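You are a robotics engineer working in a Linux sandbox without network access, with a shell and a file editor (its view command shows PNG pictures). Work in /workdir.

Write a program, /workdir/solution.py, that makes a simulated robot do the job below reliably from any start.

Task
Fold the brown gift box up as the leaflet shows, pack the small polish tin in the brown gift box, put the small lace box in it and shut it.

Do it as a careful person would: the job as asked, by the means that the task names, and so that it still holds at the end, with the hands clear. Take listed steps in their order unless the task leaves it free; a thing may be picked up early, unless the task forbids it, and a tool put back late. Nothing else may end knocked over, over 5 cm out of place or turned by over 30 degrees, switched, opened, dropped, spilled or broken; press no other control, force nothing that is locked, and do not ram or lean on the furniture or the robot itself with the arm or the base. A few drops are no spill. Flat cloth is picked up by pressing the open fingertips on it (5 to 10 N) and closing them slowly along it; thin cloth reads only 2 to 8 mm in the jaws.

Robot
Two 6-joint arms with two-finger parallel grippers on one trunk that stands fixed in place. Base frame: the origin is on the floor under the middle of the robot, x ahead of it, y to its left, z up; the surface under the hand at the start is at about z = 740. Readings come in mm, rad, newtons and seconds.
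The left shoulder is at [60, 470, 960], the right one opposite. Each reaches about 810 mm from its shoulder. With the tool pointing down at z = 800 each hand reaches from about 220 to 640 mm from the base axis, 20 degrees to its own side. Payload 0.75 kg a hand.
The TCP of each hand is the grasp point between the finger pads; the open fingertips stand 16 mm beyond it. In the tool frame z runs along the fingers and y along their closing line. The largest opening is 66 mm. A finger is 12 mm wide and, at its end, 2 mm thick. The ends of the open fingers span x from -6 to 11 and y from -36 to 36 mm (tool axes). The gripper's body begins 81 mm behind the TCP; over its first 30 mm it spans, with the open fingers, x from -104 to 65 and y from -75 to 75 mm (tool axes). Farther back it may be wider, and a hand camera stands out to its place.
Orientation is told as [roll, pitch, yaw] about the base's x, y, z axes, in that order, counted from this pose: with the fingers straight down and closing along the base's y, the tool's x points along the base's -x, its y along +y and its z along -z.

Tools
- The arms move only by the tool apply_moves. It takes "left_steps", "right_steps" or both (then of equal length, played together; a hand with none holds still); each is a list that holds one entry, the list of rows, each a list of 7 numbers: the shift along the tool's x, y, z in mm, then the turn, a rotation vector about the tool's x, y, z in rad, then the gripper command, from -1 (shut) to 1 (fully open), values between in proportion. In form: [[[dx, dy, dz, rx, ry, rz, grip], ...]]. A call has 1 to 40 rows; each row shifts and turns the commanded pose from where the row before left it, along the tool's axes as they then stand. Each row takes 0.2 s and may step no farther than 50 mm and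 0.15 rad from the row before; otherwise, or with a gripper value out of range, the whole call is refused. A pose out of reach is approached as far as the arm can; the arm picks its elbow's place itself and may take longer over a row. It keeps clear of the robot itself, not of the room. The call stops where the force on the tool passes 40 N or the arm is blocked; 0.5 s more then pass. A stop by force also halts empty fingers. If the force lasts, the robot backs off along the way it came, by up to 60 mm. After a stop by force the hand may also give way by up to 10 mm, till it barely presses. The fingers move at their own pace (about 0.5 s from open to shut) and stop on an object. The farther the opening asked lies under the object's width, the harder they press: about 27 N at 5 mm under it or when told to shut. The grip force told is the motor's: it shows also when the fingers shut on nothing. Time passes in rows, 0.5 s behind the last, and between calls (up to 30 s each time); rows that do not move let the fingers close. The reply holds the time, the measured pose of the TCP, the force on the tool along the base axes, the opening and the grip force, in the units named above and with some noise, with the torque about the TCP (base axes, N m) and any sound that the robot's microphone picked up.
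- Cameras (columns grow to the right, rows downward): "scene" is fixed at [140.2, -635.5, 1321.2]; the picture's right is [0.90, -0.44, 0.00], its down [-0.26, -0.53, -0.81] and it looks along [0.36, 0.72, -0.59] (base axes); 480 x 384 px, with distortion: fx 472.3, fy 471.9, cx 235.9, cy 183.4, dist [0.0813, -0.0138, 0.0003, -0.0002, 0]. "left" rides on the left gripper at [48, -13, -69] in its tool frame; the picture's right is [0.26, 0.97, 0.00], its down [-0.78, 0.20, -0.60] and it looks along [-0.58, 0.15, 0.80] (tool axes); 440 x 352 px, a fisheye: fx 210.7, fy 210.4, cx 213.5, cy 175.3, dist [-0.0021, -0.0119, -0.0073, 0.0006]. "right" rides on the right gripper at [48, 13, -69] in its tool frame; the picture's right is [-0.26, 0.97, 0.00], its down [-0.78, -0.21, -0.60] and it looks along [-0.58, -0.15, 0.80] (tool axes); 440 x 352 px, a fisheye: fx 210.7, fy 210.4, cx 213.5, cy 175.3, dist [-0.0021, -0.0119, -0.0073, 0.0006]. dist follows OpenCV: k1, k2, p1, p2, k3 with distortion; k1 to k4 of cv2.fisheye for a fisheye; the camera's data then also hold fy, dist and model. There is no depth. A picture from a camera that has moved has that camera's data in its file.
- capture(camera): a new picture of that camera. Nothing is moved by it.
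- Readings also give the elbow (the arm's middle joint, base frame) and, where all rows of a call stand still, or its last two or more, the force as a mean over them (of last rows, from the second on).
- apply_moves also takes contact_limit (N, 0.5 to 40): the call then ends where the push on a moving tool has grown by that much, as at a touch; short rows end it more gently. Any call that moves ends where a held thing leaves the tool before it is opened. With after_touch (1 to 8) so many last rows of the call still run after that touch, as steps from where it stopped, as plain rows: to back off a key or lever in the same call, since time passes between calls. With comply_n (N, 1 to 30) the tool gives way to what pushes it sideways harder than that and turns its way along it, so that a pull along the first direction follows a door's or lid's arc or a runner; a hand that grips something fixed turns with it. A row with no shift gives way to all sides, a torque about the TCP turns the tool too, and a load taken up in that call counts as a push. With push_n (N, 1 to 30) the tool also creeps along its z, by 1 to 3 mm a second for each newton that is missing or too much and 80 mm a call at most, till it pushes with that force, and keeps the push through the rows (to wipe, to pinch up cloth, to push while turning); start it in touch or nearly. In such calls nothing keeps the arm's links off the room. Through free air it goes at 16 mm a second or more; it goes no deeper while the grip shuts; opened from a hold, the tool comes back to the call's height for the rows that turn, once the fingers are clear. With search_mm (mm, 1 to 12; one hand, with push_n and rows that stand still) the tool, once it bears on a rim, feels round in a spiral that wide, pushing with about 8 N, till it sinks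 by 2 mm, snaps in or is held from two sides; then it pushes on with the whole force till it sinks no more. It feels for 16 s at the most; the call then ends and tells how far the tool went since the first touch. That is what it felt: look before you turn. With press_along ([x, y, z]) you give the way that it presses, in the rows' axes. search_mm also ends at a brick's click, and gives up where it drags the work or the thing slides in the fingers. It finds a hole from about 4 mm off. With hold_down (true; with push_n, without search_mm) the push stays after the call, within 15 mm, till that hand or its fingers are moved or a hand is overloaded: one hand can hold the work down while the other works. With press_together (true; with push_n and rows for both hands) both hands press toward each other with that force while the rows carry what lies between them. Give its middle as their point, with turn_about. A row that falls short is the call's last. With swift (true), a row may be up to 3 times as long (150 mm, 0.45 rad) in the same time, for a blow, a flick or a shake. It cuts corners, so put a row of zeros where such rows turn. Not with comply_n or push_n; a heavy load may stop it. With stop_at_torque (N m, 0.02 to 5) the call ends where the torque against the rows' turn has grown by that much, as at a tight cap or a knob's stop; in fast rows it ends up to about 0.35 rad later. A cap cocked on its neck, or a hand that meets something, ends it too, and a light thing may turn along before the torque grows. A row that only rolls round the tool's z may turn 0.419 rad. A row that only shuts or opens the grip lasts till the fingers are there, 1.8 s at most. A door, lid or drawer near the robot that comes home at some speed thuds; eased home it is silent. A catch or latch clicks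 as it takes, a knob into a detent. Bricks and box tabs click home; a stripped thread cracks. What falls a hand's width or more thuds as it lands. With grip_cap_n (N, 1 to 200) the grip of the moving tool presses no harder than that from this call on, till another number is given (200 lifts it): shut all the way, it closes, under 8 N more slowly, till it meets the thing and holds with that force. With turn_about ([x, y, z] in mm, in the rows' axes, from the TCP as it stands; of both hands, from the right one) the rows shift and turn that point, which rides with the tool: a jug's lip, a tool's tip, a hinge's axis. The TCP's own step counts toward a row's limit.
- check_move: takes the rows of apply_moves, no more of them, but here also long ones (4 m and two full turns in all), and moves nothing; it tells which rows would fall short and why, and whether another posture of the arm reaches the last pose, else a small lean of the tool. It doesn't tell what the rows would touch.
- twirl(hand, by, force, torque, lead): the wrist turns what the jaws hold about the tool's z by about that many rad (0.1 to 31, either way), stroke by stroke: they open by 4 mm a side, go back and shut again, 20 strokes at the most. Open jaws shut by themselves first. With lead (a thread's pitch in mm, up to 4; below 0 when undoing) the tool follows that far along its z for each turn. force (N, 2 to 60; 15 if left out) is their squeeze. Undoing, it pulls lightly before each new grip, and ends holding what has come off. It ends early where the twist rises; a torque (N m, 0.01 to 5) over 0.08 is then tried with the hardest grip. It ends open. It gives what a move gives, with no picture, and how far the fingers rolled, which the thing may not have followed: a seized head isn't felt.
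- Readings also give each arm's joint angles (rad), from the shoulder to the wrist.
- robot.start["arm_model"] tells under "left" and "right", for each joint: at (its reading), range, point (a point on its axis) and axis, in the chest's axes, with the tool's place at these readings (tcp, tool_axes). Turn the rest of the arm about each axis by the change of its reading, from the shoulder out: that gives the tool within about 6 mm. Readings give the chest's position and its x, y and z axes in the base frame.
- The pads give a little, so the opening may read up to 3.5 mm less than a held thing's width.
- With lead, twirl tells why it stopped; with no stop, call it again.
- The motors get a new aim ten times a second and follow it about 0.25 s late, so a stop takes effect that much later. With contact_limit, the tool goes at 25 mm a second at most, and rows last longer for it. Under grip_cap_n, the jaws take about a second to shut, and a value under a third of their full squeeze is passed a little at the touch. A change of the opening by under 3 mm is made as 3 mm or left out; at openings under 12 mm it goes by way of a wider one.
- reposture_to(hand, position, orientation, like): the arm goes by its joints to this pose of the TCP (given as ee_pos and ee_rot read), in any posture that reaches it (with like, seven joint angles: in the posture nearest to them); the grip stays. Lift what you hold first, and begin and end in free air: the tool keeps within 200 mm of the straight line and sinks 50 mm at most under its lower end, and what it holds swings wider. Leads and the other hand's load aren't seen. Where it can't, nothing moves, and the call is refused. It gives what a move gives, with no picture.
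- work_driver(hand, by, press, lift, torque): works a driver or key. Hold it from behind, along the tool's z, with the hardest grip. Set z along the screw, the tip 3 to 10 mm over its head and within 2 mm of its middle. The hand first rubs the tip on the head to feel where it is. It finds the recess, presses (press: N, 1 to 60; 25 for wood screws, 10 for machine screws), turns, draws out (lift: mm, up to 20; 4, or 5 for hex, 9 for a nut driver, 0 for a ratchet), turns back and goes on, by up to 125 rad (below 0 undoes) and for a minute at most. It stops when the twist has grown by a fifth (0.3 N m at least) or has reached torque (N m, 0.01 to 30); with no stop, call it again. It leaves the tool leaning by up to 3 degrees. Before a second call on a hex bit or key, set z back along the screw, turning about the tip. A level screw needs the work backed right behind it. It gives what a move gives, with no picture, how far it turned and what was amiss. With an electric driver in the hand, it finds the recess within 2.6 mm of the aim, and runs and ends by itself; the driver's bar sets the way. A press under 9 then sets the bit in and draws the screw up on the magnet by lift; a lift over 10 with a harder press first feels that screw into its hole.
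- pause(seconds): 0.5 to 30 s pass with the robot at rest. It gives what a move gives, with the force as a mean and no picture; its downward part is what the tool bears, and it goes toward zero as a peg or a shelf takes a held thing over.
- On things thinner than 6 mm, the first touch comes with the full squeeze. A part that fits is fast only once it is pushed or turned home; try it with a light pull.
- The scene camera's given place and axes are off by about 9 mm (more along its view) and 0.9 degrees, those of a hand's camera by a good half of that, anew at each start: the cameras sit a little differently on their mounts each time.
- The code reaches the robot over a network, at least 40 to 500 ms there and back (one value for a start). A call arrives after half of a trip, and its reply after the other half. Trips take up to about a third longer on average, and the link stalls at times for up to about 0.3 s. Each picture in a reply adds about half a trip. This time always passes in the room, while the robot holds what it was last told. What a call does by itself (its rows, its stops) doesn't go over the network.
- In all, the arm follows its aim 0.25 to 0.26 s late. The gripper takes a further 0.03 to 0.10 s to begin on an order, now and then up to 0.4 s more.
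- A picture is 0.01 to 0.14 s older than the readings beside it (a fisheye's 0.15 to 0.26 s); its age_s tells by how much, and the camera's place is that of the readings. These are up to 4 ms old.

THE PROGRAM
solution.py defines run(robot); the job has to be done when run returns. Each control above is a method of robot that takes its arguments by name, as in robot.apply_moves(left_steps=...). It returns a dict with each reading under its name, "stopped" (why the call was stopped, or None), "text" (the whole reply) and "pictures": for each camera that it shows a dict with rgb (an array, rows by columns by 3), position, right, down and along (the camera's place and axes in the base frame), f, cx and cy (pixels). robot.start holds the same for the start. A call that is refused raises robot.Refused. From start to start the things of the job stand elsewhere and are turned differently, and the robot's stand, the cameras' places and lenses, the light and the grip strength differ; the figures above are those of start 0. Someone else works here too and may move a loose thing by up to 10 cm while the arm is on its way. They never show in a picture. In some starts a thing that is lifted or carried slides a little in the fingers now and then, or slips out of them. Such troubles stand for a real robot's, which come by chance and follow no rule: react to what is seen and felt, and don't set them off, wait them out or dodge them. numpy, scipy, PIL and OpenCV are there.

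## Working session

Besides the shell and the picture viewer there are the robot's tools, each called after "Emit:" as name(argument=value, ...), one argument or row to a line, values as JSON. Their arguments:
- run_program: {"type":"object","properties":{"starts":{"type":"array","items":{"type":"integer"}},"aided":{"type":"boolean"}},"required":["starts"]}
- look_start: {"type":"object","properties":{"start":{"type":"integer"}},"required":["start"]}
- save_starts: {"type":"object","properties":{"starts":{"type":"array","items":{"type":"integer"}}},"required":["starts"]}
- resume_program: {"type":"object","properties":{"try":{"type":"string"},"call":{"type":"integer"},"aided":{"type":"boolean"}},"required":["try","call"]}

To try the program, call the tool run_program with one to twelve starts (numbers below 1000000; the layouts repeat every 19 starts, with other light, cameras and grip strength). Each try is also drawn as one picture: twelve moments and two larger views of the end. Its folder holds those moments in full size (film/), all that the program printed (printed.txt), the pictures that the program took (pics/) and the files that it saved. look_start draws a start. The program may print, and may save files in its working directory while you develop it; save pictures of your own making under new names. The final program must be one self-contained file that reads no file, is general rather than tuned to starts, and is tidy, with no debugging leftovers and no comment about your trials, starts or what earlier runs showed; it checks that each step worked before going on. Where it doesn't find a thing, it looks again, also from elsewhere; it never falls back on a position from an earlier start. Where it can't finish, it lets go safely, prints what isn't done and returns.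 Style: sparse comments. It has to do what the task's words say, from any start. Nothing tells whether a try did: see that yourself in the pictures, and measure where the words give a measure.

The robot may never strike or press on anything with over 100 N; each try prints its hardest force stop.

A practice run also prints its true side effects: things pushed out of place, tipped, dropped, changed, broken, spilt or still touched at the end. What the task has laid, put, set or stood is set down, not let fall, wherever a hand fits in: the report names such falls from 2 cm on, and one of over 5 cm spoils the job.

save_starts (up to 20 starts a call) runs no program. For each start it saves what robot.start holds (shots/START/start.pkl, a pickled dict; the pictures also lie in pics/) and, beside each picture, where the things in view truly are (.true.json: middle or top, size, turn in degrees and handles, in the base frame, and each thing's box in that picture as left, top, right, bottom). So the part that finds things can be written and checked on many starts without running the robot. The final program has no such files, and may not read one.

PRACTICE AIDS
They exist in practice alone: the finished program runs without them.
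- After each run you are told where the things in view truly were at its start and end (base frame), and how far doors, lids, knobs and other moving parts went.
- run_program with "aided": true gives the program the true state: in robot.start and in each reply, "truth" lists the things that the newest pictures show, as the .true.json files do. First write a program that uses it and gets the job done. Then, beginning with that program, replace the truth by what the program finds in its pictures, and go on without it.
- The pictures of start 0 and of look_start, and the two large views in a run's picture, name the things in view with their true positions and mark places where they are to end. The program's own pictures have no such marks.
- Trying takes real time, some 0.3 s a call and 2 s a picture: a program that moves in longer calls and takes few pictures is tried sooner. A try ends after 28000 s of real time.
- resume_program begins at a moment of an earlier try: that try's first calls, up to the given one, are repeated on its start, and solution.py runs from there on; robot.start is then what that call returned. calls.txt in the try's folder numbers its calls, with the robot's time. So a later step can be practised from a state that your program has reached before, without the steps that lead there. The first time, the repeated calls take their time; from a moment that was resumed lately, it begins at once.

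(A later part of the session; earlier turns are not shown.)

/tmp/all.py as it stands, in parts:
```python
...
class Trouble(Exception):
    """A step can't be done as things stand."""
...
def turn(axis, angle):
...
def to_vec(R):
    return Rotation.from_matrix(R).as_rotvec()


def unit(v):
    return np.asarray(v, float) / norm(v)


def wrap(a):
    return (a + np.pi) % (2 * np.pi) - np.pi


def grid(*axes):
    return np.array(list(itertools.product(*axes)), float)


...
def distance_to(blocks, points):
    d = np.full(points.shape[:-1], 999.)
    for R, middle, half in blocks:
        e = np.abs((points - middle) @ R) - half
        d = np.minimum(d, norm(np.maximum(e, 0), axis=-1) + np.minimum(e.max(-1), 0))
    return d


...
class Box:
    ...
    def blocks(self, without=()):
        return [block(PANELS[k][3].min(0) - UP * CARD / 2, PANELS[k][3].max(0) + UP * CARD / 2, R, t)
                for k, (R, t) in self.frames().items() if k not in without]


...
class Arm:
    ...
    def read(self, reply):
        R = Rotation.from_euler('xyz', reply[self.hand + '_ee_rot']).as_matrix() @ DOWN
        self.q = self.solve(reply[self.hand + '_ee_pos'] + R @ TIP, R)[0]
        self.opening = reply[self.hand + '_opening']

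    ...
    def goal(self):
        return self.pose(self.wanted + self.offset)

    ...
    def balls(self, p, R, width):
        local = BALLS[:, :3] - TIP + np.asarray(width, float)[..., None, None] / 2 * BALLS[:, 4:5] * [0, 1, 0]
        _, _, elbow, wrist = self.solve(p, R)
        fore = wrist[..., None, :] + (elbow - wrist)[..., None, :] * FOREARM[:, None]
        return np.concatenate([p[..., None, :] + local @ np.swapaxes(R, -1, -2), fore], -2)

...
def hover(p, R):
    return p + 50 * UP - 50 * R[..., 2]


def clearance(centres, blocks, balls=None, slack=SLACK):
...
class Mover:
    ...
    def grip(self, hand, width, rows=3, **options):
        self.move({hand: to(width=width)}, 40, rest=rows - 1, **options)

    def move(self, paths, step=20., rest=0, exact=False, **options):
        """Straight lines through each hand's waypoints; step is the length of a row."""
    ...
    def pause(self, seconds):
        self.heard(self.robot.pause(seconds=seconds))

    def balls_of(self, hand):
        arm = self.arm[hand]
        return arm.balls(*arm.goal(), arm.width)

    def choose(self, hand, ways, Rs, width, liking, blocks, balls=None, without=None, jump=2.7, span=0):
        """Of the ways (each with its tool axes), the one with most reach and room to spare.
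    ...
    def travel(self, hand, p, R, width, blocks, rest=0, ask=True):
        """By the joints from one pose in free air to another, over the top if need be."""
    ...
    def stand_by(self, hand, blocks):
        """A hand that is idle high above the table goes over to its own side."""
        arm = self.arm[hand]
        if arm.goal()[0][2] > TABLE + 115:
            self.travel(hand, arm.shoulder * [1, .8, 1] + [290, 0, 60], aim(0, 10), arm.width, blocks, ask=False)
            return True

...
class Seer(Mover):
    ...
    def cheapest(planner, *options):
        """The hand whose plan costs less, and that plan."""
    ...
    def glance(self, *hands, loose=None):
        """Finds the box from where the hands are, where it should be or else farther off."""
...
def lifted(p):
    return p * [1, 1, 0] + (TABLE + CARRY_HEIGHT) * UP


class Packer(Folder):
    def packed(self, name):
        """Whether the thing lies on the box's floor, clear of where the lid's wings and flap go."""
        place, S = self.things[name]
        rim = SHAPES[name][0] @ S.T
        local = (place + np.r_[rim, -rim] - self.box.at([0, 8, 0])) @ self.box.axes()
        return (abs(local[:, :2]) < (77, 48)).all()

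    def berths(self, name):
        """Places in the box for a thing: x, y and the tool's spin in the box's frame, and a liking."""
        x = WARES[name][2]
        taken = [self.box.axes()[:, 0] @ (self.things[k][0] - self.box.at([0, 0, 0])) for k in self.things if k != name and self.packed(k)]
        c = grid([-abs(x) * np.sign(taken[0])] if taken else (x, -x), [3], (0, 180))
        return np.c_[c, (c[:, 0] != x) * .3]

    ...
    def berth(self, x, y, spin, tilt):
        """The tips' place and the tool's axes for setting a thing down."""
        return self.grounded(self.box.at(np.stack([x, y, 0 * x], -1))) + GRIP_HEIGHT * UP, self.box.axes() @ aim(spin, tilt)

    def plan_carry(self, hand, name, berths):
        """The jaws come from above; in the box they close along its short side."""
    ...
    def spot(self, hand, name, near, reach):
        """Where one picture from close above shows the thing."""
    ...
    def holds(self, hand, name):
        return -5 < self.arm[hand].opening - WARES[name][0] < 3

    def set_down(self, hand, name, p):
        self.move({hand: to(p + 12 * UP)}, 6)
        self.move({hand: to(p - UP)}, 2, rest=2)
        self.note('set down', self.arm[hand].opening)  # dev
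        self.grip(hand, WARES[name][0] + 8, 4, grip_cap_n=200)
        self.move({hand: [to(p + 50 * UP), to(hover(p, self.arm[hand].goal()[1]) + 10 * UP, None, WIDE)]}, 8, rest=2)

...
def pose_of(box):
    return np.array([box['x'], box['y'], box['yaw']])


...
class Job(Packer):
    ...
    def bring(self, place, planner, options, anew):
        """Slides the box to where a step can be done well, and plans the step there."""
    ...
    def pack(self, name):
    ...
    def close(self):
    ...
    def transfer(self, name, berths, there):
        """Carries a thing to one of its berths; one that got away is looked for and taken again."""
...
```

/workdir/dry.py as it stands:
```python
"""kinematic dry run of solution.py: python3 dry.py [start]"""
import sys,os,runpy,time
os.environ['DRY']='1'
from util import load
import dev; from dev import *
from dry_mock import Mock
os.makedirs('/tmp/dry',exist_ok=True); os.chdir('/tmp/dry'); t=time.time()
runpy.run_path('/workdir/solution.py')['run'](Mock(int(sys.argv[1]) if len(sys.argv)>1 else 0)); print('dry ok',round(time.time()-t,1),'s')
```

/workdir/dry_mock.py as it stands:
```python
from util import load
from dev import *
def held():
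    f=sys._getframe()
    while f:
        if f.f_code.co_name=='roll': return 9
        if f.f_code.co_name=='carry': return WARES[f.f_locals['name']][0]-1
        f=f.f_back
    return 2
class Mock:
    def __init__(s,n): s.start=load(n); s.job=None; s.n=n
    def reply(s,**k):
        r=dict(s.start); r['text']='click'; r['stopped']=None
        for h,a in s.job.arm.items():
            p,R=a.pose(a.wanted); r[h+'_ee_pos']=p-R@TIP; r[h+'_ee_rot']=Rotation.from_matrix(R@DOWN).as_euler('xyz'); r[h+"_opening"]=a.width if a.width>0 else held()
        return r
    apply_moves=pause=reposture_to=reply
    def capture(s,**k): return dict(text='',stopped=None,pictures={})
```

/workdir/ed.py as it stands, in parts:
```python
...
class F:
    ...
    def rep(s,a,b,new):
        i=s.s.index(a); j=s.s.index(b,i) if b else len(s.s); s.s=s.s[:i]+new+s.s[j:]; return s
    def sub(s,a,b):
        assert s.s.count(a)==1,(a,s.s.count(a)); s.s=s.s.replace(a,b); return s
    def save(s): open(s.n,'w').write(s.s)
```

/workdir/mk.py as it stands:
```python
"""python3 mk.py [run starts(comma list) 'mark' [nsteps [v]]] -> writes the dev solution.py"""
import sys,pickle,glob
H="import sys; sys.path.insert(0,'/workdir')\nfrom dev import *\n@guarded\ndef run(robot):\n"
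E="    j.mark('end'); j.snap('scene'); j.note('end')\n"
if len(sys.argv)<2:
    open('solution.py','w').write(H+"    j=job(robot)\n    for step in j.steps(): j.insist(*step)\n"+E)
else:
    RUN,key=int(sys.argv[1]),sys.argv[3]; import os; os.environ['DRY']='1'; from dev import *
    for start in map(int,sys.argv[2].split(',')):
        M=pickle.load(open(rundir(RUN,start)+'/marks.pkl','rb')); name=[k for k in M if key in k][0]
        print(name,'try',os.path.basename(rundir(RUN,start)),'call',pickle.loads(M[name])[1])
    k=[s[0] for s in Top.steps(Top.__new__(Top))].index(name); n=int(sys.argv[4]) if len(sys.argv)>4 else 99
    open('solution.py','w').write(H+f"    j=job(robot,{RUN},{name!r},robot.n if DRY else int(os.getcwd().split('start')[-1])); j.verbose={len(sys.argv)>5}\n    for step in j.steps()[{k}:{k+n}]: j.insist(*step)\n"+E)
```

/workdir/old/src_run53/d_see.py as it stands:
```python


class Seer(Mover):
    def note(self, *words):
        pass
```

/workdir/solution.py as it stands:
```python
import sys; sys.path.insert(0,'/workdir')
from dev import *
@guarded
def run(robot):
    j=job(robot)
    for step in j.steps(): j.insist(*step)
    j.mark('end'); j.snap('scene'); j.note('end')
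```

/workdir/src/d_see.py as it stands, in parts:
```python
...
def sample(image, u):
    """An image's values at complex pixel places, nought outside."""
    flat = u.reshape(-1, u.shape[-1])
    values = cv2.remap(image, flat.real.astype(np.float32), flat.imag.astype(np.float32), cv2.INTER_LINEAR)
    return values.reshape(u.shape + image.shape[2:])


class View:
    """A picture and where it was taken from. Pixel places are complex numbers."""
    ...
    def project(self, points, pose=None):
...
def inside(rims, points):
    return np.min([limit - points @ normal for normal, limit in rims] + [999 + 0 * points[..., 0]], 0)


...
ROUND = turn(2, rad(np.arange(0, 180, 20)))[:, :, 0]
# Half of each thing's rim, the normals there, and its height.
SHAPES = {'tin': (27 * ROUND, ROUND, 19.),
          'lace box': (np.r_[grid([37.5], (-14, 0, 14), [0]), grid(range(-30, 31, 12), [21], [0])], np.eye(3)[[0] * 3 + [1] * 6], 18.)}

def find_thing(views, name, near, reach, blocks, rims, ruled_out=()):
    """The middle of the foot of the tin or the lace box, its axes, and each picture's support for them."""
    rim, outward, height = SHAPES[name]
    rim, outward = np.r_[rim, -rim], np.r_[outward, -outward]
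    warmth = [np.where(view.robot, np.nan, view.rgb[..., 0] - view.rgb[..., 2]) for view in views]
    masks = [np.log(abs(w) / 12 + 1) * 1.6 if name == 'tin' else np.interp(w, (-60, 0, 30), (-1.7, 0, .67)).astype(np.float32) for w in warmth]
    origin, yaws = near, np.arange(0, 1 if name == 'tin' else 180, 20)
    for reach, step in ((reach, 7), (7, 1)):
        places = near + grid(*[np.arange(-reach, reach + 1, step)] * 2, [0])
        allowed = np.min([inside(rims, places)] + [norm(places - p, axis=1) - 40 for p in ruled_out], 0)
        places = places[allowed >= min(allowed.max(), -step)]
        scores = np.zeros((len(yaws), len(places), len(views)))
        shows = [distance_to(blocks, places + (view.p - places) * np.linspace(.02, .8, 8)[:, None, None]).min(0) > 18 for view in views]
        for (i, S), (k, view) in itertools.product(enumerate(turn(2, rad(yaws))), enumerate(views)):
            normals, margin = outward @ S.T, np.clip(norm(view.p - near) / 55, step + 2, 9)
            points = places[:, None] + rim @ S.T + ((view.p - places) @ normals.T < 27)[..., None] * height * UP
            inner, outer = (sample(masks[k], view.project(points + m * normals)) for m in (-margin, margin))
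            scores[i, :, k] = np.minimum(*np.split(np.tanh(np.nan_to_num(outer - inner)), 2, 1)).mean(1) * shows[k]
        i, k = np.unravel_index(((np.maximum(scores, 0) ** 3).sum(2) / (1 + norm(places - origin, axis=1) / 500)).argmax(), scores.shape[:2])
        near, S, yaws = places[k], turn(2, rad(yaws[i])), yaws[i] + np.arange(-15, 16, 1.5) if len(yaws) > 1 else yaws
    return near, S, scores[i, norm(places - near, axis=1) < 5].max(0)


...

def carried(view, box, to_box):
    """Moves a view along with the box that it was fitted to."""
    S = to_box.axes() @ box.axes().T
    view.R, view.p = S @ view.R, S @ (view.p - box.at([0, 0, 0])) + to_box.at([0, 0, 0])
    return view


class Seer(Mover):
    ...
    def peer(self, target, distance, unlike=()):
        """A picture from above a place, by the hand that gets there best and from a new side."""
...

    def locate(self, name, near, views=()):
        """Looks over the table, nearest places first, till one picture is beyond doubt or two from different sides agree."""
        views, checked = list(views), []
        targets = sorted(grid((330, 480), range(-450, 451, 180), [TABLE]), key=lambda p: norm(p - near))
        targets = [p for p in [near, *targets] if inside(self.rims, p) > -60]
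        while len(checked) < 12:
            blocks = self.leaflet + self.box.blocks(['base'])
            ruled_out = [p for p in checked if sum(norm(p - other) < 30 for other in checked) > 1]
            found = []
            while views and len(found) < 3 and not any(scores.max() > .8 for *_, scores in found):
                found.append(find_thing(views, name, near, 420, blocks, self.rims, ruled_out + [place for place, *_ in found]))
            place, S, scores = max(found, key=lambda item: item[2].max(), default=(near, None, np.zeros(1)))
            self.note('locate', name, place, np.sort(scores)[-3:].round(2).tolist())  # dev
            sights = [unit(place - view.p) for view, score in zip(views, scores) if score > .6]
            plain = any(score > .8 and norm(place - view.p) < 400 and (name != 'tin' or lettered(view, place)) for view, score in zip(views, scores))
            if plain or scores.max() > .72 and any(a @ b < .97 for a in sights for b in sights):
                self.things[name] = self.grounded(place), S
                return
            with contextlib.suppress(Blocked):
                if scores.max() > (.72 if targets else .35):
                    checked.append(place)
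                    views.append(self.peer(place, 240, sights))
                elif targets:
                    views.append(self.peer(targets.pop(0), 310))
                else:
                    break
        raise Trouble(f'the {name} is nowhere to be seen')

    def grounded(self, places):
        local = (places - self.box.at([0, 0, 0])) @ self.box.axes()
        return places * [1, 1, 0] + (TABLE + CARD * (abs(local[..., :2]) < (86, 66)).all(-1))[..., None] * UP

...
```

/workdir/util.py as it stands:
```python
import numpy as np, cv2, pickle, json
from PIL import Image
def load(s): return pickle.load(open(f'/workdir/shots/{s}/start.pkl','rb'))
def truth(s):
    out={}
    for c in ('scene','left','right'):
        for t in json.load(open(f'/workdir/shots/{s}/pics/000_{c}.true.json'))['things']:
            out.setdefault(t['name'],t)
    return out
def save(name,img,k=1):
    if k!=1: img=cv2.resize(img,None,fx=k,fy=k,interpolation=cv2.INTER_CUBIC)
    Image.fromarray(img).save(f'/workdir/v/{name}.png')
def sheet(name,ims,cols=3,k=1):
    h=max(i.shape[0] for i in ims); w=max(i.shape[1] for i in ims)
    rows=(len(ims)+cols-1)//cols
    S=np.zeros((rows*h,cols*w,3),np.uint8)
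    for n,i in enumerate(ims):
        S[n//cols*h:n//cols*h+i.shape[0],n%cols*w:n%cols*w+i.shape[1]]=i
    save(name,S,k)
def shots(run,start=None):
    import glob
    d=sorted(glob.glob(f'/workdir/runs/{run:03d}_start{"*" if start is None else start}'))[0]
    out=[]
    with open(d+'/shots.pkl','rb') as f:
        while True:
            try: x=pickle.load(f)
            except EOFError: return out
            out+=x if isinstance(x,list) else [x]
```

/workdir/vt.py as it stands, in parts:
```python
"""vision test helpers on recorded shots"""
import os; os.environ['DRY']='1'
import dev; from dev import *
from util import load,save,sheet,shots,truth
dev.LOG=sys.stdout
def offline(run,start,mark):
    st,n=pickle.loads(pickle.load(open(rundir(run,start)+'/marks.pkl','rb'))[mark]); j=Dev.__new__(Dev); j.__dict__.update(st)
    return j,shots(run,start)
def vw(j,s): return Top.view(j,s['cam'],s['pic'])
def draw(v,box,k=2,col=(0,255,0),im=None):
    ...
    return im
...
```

```bash
cd /workdir && cat ed.py && python3 - <<'E'
from ed import F
f=F('d_see')
s=open('src/d_see.py').read()
a=s.index('def find_thing'); b=s.index('def carried')
new='''def ringed(view, places):
    """Support for the pale ring that is printed on the tin's lid, and on no jar's."""
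    inner, ring, outer = (sample(view.light, view.project(places[:, None] + radius * np.r_[ROUND, -ROUND] + 19 * UP))
                          for radius in (18.5, 21.7, 25.2))
    return np.tanh(8 * (ring - np.maximum(inner, outer))).mean(1)


def find_thing(views, name, near, reach, blocks, rims, ruled_out=()):
    """The middle of the foot of the tin or the lace box, its axes, and each picture's support for them."""
    rim, outward, height, warmths, values = SHAPES[name]
    rim, outward = np.r_[rim, -rim], np.r_[outward, -outward]
    masks = [np.float32(np.where(view.robot, np.nan, np.interp(view.rgb[..., 0] - view.rgb[..., 2], warmths, values))) for view in views]

    def rate(middle, reach, step, yaws):
        places = middle + grid(*[np.arange(-reach, reach + 1, step)] * 2, [0])
        allowed = np.min([inside(rims, places)] + [norm(places - p, axis=1) - 40 for p in ruled_out], 0)
        places = places[allowed >= min(allowed.max(), -step)]
        scores = np.zeros((len(yaws), len(places), len(views)))
        for k, view in enumerate(views):
            margin = np.clip(norm(view.p - middle) / 55, step + 2, 9)
            for i, S in enumerate(turn(2, rad(yaws))):
                normals = outward @ S.T
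                points = places[:, None] + rim @ S.T + ((view.p - places) @ normals.T < 27)[..., None] * height * UP
                inner, outer = (sample(masks[k], view.project(points + m * normals)) for m in (-margin, margin))
                scores[i, :, k] = np.minimum(*np.split(np.tanh(np.nan_to_num(outer - inner)), 2, 1)).mean(1)
            if name == 'tin' and step == 1:
                scores[0, :, k] = np.maximum(.7 * scores[0, :, k], ringed(view, places))
            scores[:, :, k] *= distance_to(blocks, places + (view.p - places) * np.linspace(.02, .8, 8)[:, None, None]).min(0) > 18
        return places, scores, (np.maximum(scores, 0) ** 3).sum(2) / (1 + norm(places - near, axis=1) / 500)

    yaws = np.arange(0, 1 if name == 'tin' else 180, 20)
    rough, _, promise = rate(near, reach, 7, yaws)
    found = []
    while len(found) < 8 and not any(scores.max() > .8 for *_, scores in found):
        i, k = np.unravel_index(promise.argmax(), promise.shape)
        promise[:, norm(rough - rough[k], axis=1) < 15] = -1
        fine = yaws[i] + np.arange(-15, 16, 1.5) if len(yaws) > 1 else yaws
        places, scores, merit = rate(rough[k], 8, 1, fine)
        i, k = np.unravel_index(merit.argmax(), merit.shape)
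        found.append((places[k], turn(2, rad(fine[i])), scores[i, norm(places - places[k], axis=1) < 5].max(0)))
    return max(found, key=lambda item: item[2].max())


'''
s=s[:a]+new+s[b:]
a=s.index("SHAPES = {"); b=s.index('def ringed')
s=s[:a]+'''# Half the outline, its normals, the height, and how unlike the thing a pixel is by its red less its blue.
SHAPES = {'tin': (27 * ROUND, ROUND, 19., (-90, -40, 0, 12, 36, 100), (2, 0, 0, 1.1, 2.2, 3.5)),
          'lace box': (np.r_[grid([37.5], (-14, 0, 14), [0]), grid(range(-30, 31, 12), [21], [0])], np.eye(3)[[0] * 3 + [1] * 6],
                       18., (-60, 0, 30), (-1.7, 0, .67))}


'''+s[b:]
a=s.index("    def locate("); b=s.index("    def grounded")
s=s[:a]+'''    def locate(self, name, near, views=()):
        """Looks over the table, nearest places first, till one picture is beyond doubt or two from different sides agree."""
        views, checked = list(views), []
        targets = sorted(grid((330, 480), range(-630, 451, 180), [TABLE]), key=lambda p: norm(p - near))
        targets = [p for p in [near, *targets] if inside(self.rims, p) > -60]
        while len(checked) < 12:
            place, S, scores = near, None, np.zeros(1)
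            if views:
                ruled_out = [p for p in checked if sum(norm(p - other) < 30 for other in checked) > 1]
                place, S, scores = find_thing(views, name, near, 640, self.leaflet + self.box.blocks(['base']), self.rims, ruled_out)
                self.note('locate', name, place, np.sort(scores)[-3:].round(2).tolist())  # dev
            sights = [unit(place - view.p) for view, score in zip(views, scores) if score > .5]
            plain = any(score > .8 and norm(place - view.p) < 400 for view, score in zip(views, scores))
            if plain or np.sum(scores > .72) > 1 and any(a @ b < .97 for a in sights for b in sights):
                self.things[name] = self.grounded(place), S
                return
            with contextlib.suppress(Blocked):
                if scores.max() > (.55 if targets else .3):
                    checked.append(place)
                    views.append(self.peer(place, 240, sights))
                elif targets:
                    views.append(self.peer(targets.pop(0), 290))
                else:
                    break
        raise Trouble(f'the {name} is nowhere to be seen')

'''+s[b:]
open('src/d_see.py','w').write(s)
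E
cat > t.py <<'E'
from vt import *
import time
data=pickle.load(open('v/tins.pkl','rb'))
def V(d): v=View(d['pic']); v.R,v.p=d['R'],d['p']; return v
if sys.argv[1]=='0':
  o=[]
  for d in data:
    if d['kind']=='cal': continue
    t=d['tin']*[1,1,0]+740*UP; box=Box(0,0,0).but(d['box']); v=V(d)
    q,_,(s,)=find_thing([v],'tin',t+(30,-40,0) if d['kind']=='spot' else t+(90,90,0),119 if d['kind']=='spot' else 640,d['leaflet']+box.blocks(['base']),d['rims'])
    u=v.project(t[None]+19*UP)[0]; vis=20<u.real<420 and 20<u.imag<330 and norm(v.p-t)<340 and not v.robot[int(u.imag),int(u.real)]
    if d['kind']=='spot' or vis or s>.55: o.append(f"{d['kind'][0]}{d['start']}/{d['i']}:{s:.2f}{'' if norm(q-t)<14 else '!'}")
  print(' '.join(o))
else:
  import itertools
  for key,g in itertools.groupby(data,lambda d:(d['run'],d['start'])):
    g=[d for d in g if d['kind']=='cal']; d=g[0]; t=d['tin']*[1,1,0]+740*UP; box=Box(0,0,0).but(d['box']); vs=[V(d) for d in g]; t0=time.time()
    q,_,s=find_thing(vs,'tin',t+(90,60,0),640,d['leaflet']+box.blocks(['base']),d['rims']); print(key,(q-t)[:2],np.sort(s)[-3:].round(2).tolist(),round(time.time()-t0,1),flush=True)
E
(OMP_NUM_THREADS=1 python3 t.py 0 > v/o0.txt 2>&1 &  OMP_NUM_THREADS=1 python3 t.py 1 > v/o1.txt 2>&1; wait); cat v/o0.txt v/o1.txt
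```

```text
"""edit helpers"""
class F:
    def __init__(s,n): s.n='/workdir/src/'+n.removesuffix('.py')+'.py' if '/' not in n else n; s.s=open(s.n).read()
    def rep(s,a,b,new):
        i=s.s.index(a); j=s.s.index(b,i) if b else len(s.s); s.s=s.s[:i]+new+s.s[j:]; return s
    def sub(s,a,b):
        assert s.s.count(a)==1,(a,s.s.count(a)); s.s=s.s.replace(a,b); return s
    def save(s): open(s.n,'w').write(s.s)
l19/18:0.61! l19/22:0.99 s19/60:1.00 s19/63:1.00 l20/17:0.69 l20/18:0.99 l21/18:0.56! l21/20:0.98 l21/22:0.99 s21/60:1.00 s21/63:1.00 l23/16:0.95 l23/17:0.86 l23/18:0.99 s23/60:1.00 s23/63:1.00 l24/16:0.97 s24/56:0.99 s24/59:1.00 l30/17:0.68 l30/18:1.00 l39/17:0.68 l39/18:0.98 s39/64:0.99 s39/67:1.00 l42/16:0.95 l42/17:1.00 s42/64:1.00 s42/67:1.00 s49/59:1.00 s49/62:1.00 l51/18:0.58! l51/21:1.00 s51/69:1.00 s51/72:1.00 l56/19:1.00 s56/65:1.00 l56/68:0.99 l56/69:0.96 s56/70:1.00 s56/71:1.00 s56/74:1.00 l45/17:0.66 l45/19:0.89 s45/60:1.00 s45/63:1.00 l58/17:0.67 l58/18:1.00 s58/59:1.00 s58/62:1.00 l64/17:0.69 l64/18:0.99 s64/62:1.00 s64/65:1.00 l1/17:0.66 l1/19:0.99 s1/60:1.00 l1/63:1.00 s1/64:1.00 s1/67:1.00 s16/16:0.86 s16/19:1.00 l6/16:1.00 s6/57:1.00 s6/60:1.00 l72/36:1.00 s72/79:1.00 s72/82:1.00 l8/16:0.56! l8/19:0.55! l8/20:0.94 l8/21:0.94 l8/22:0.72 l8/25:0.60 s8/26:0.99 s8/29:1.00 l8/31:0.89 l8/32:0.90 l27/18:0.99 l27/19:0.93 l27/22:0.95 l27/23:0.95 s27/24:0.99 s27/27:1.00 s27/97:1.00 s27/100:1.00 l35/16:1.00 l35/19:0.93 l35/20:0.99 l35/21:0.99 s35/22:0.94 l35/25:0.99 l35/26:0.99 l35/27:0.89 l35/28:0.89 l35/29:0.40! l35/30:0.69 s35/47:0.92 l35/50:0.92 l35/51:0.94 l35/54:0.97 l35/55:0.98 l35/56:0.93 l35/57:0.90 l35/58:0.41! l35/59:0.69 l35/60:0.70 l46/16:0.97 l46/17:0.89 l46/18:0.99 l46/19:0.99 l46/20:0.97 l46/22:0.60 l46/23:0.61 s54/16:0.98 l54/19:0.98 l54/20:1.00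 l54/21:0.66 l54/22:0.56 s54/23:0.99 s54/26:1.00
(62, 19) [242.  19.] [0.25, 0.3, 0.45] 7.2
(62, 20) [143. 206.] [0.14, 0.14, 0.4] 7.3
(62, 21) [186. -22.] [0.25, 0.35, 0.41] 8.0
(62, 22) [-1. -4.] [0.68, 1.0, 1.0] 9.0
(62, 23) [ 98. -99.] [0.23, 0.32, 0.37] 7.7
(62, 24) [-3.  9.] [0.25, 0.29, 0.64] 7.9
(62, 26) [ 4. -2.] [0.39, 0.98, 0.99] 6.0
(62, 30) [154. 188.] [0.0, 0.0, 0.46] 6.9
(63, 39) [214. -53.] [0.34, 0.34, 0.45] 7.0
(63, 42) [  94. -107.] [0.31, 0.38, 0.56] 7.6
(63, 49) [-4. -1.] [0.24, 0.29, 1.0] 6.7
(63, 51) [131. 224.] [0.38, 0.44, 0.47] 7.0
(63, 56) [149. 238.] [0.22, 0.31, 0.41] 7.3
(64, 45) [ 95. 259.] [0.28, 0.36, 0.39] 7.1
(64, 58) [141. 211.] [0.0, 0.19, 0.36] 7.5
(64, 64) [472. 288.] [0.01, 0.02, 0.39] 7.5
(65, 1) [495. 221.] [0.0, 0.0, 0.41] 7.0
(65, 16) [-6. -2.] [0.92, 0.96, 1.0] 5.4
(65, 6) [-5.  1.] [0.55, 0.63, 0.81] 6.7
(65, 72) [117. 218.] [0.02, 0.1, 0.44] 7.8
(65, 8) [-1.  1.] [0.39, 0.65, 0.66] 6.9
(66, 27) [-1. -1.] [0.58, 0.68, 0.8] 6.0
(66, 35) [-7. -1.] [0.9, 0.96, 1.0] 5.9
(66, 46) [266.  11.] [0.01, 0.44, 0.47] 7.1
(66, 54) [-5.  0.] [0.77, 0.98, 1.0] 5.6
```

```bash
cd /workdir && python3 - <<'E'
from ed import F
f=F('d_see')
f.sub("name, near, 640, self.leaflet","name, near, 420, self.leaflet")
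f.sub("                    views.append(self.peer(targets.pop(0), 290))","                    near = targets.pop(0)\n                    views.append(self.peer(near, 290))")
f.save()
f=F('c_move')
f.sub('''    def rise(self, *hands):''','''    def make_way(self, hand, places, axes, width, blocks):
        """The idle hand stands by if this one's poses would come near it."""
        swept = self.arm[hand].balls(np.array(places), np.array(axes), width)
        if clearance(swept, [], self.balls_of(OTHER[hand]), 99).min() < 20:
            self.stand_by(OTHER[hand], blocks)

    def rise(self, *hands):''')
f.sub("if not (ask and self.arm[OTHER[hand]].goal()[0][2] > TABLE + 190 and","if not (ask and self.arm[OTHER[hand]].goal()[0][2] > TABLE + 135 and")
f.save()
f=F('e_fold')
f.rep("        swept = self.arm[hand].balls(*(np.array([w[k] for w in way])","        self.travel(hand, *way[0][:3], self.box.blocks())\n        self.move({hand: way[1:3]}, 10)\n        self.move({hand: [to(width=0)",
"        self.make_way(hand, [w[0] for w in way], [w[1] for w in way], 36., self.box.blocks())\n")
f.sub("        self.travel(hand, way[0], plan['R'], plan['width'], self.box.blocks())","        self.make_way(hand, way, [plan['R']] * len(way), WIDE, self.box.blocks())\n        self.travel(hand, way[0], plan['R'], plan['width'], self.box.blocks())")
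f.sub("PRESS, SPAN = 12., 280","PRESS, SPAN = 12., 295")
f.save()
f=F('f_pack')
f.rep("        half = S @ aim(","    def spot(",'''        swing, t = wrap(rad(last + self.box['yaw'] - spin) - np.arctan2(S[1, 0], S[0, 0])), np.linspace(0, 1, 8)
        across = lifted(start[:, None] + (end - start)[:, None] * t[:, None])
        ways = np.concatenate([np.stack([hover(start, grips), start], 1), across, np.stack([end, hover(end, drops) + 10 * UP], 1)], 1)
        Rs = turn(2, swing[:, None] * np.r_[0, 0, t, 1, 1]) @ grips[:, None]
        widths = [WIDE] * 2 + [WARES[name][0] + 6] * 10
        liking = liking + abs(tilt) / 4 + abs(swing) / 2
        i, cost = self.choose(hand, ways, Rs, widths, liking, self.box.blocks(['base']), without=name, jump=1)
        return dict(name=name, way=ways[i], Rs=Rs[i], berths=berths, berth=(x[i], y[i], last[i], tilt[i]), cost=cost)

''')
f.rep("    def carry(",None,'''    def put_back(self, hand, name, start, R):
        """After a carry that went wrong: the thing is set down where it came from, unless it is gone."""
        arm = self.arm[hand]
        for _ in range(3):
            self.pause(1)
            self.things[name] = self.grounded(arm.tip()[0]), self.things[name][1]
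            if not self.holds(hand, name):
                return
            with contextlib.suppress(Trouble):
                self.move({hand: [to(lifted(arm.goal()[0])), to(lifted(start), R)]}, 8)
                self.set_down(hand, name, start)
                self.things[name] = self.grounded(start), self.things[name][1]
                return

    def carry(self, hand, plan):
        name, arm = plan['name'], self.arm[hand]
        for _ in range(4):
            place, R = self.things[name][0], plan['Rs'][0]
            self.make_way(hand, plan['way'], plan['Rs'], WIDE, self.box.blocks())
            self.travel(hand, plan['way'][0], R, WIDE, self.box.blocks(), rest=2)
            self.spot(hand, name, place, 119)
            plan = self.plan_carry(hand, name, plan['berths'])
            if norm(self.things[name][0] - place) < 15 and norm(to_vec(plan['Rs'][0].T @ R)) < .5:
                break
        else:
            raise Trouble(f'the {name} does not stay put')
        start, R = plan['way'][1], plan['Rs'][1]
        self.make_way(hand, plan['way'], plan['Rs'], WIDE, self.box.blocks())
        self.move({hand: to(start + 28 * UP, R)}, 12, exact=True)
        self.move({hand: to(start)}, 4, rest=1)
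        self.grip(hand, 0, 8, grip_cap_n=WARES[name][1])
        self.note('gripped', arm.opening)  # dev
        if not self.holds(hand, name):
            raise Trouble(f'the {name} is not in the jaws')
        try:
            self.move({hand: [to(*pose) for pose in zip(plan['way'][2:-2], plan['Rs'][2:-2])]}, 10, rest=2)
            self.glance(*HANDS)
            end, turned = self.berth(*plan['berth'])
            self.move({hand: to(lifted(end), turned)}, 10, exact=True)
            if not self.holds(hand, name):
                raise Trouble(f'the {name} has slipped')
            self.set_down(hand, name, end)
        except Trouble:
            self.put_back(hand, name, start, R)
            raise
        self.spot(hand, name, self.grounded(end), 35)
''')
f.sub("np.maximum(0, reach - 450) / 60","np.maximum(0, reach - 450) / 60 + np.maximum(0, 260 - reach) / 20")
f.save()
f=F('g_job')
f.rep("    def pack(self, name):","    def close(",'''    def pack(self, name):
        def plan_all(_, names):
            return dict(cost=max(self.cheapest(self.plan_carry, [k], [self.berths(k)])[1]['cost'] for k in names))

        loose = [k for k in WARES if not self.packed(k)]
        for names in [loose, [name]] * (name in loose):
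            with contextlib.suppress(Blocked):
                self.bring(pose_of(self.box), plan_all, [[names]], False)
                break
        if name in loose:
            self.transfer(name, self.berths, self.packed)

''')
f.save()
E
python3 mk.py; (OMP_NUM_THREADS=1 timeout 570 python3 dry.py 0 > v/o0.txt 2>&1;OMP_NUM_THREADS=1 timeout 570 python3 dry.py 1 >> v/o0.txt 2>&1;) & (OMP_NUM_THREADS=1 timeout 200 python3 dry.py 16 > v/o1.txt 2>&1); wait; grep -v "^==" v/o0.txt | cut -c1-130 | paste -sd' ' | fold -w 200; echo; cut -c1-130 v/o1.txt | head -20
```

```text
4 ease 1.9 |  4 do lift_lid right 0.8 |  16 search 1 [435. -20. 135.] 3.1 |  16 shift right [435. -20. 135.] 2.3 |  23 do crease right 2.0 |  45 do crease left 1.7 |  67 do fold_ear left 1.1 |  80 do 
fold_ear right 1.1 |  93 search 1 [420.  20. 197.] 3.0 |  93 shift left [420.  20. 197.] 0.1 |  100 do fold_ear left 1.1 |  113 do fold_ear right 1.0 |  126 do crease left 1.2 |  145 do roll left 3.0 
|  167 search 1 [400.  90. 195.] 2.7 |  167 shift left [400.  90. 195.] 0.0 |  174 do crease right 2.4 |  192 do crease right 2.1 |  208 search 1 [415.  60. 145.] 2.8 |  208 shift left [415.  60. 145.
] 0.0 |  215 do crease right 1.4 |  234 do raise_back left 1.1 |  253 tin left 1.7 [ 40.   3. 180.   0.] |  265 lace box left 2.6 [-36.   3.   0.   0.] |  277 do shut right 2.4 |  298 end |  dry ok 48
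.5 s 4 ease 2.2 |  4 do lift_lid right 1.0 |  16 search 1 [435. -20. 135.] 3.3 |  16 shift right [435. -20. 135.] 3.7 |  24 do crease right 2.0 |  47 do crease left 1.7 |  69 do fold_ear left 1.1 |  8
2 do fold_ear right 1.1 |  95 search 1 [420.  20. 197.] 3.0 |  95 shift left [420.  20. 197.] 0.1 |  102 do fold_ear left 1.1 |  115 do fold_ear right 1.0 |  128 do crease left 1.3 |  147 do roll left
 3.0 |  169 search 1 [400.  90. 195.] 2.7 |  169 shift left [400.  90. 195.] 0.0 |  176 do crease right 2.4 |  194 do crease right 2.1 |  210 search 2 [405.  60. 151.] 3.4 |  210 shift left [405.  60.
 151.] 0.0 |  217 do crease right 2.3 |  235 do raise_back left 3.2 |  254 tin left 1.6 [ 40.   3. 180.   0.] |  266 lace box left 2.4 [-36.   3. 180.   0.] |  278 do shut right 1.9 |  299 end |  dry 
ok 46.2 s

== finding the things call 0 t=0 cpu=1
== making room call 4 t=0 cpu=1
4 tin right 3.7 [-200.  240.  150.   -8.] | 
18 lace box right 14.8 [-300.  240.  150.  -40.] | 
== raising the lid call 32 t=0 cpu=4
32 ease 39.8 | 
32 push right [ 488. -186.] 39.4 | 
40 ease 39.0 | 
40 push right [ 447. -123.] 7.1 | 
48 ease 35.5 | 
48 push right [556. -52.] 5.5 | 
56 ease 3.1 | 
56 do lift_lid right 1.6 | 
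== folding up the left side call 68 t=0 cpu=32
68 search 1 [436. -31. 135.] 3.3 | 
68 shift right [436. -31. 135.] 2.2 | 
75 do crease right 1.9 | 
== folding up the right side call 98 t=0 cpu=35
98 do crease left 1.6 | 
== making more room call 120 t=0 cpu=45
```

```bash
cd /workdir && cp -r src old/src_run67
```

```text
(no output)
```

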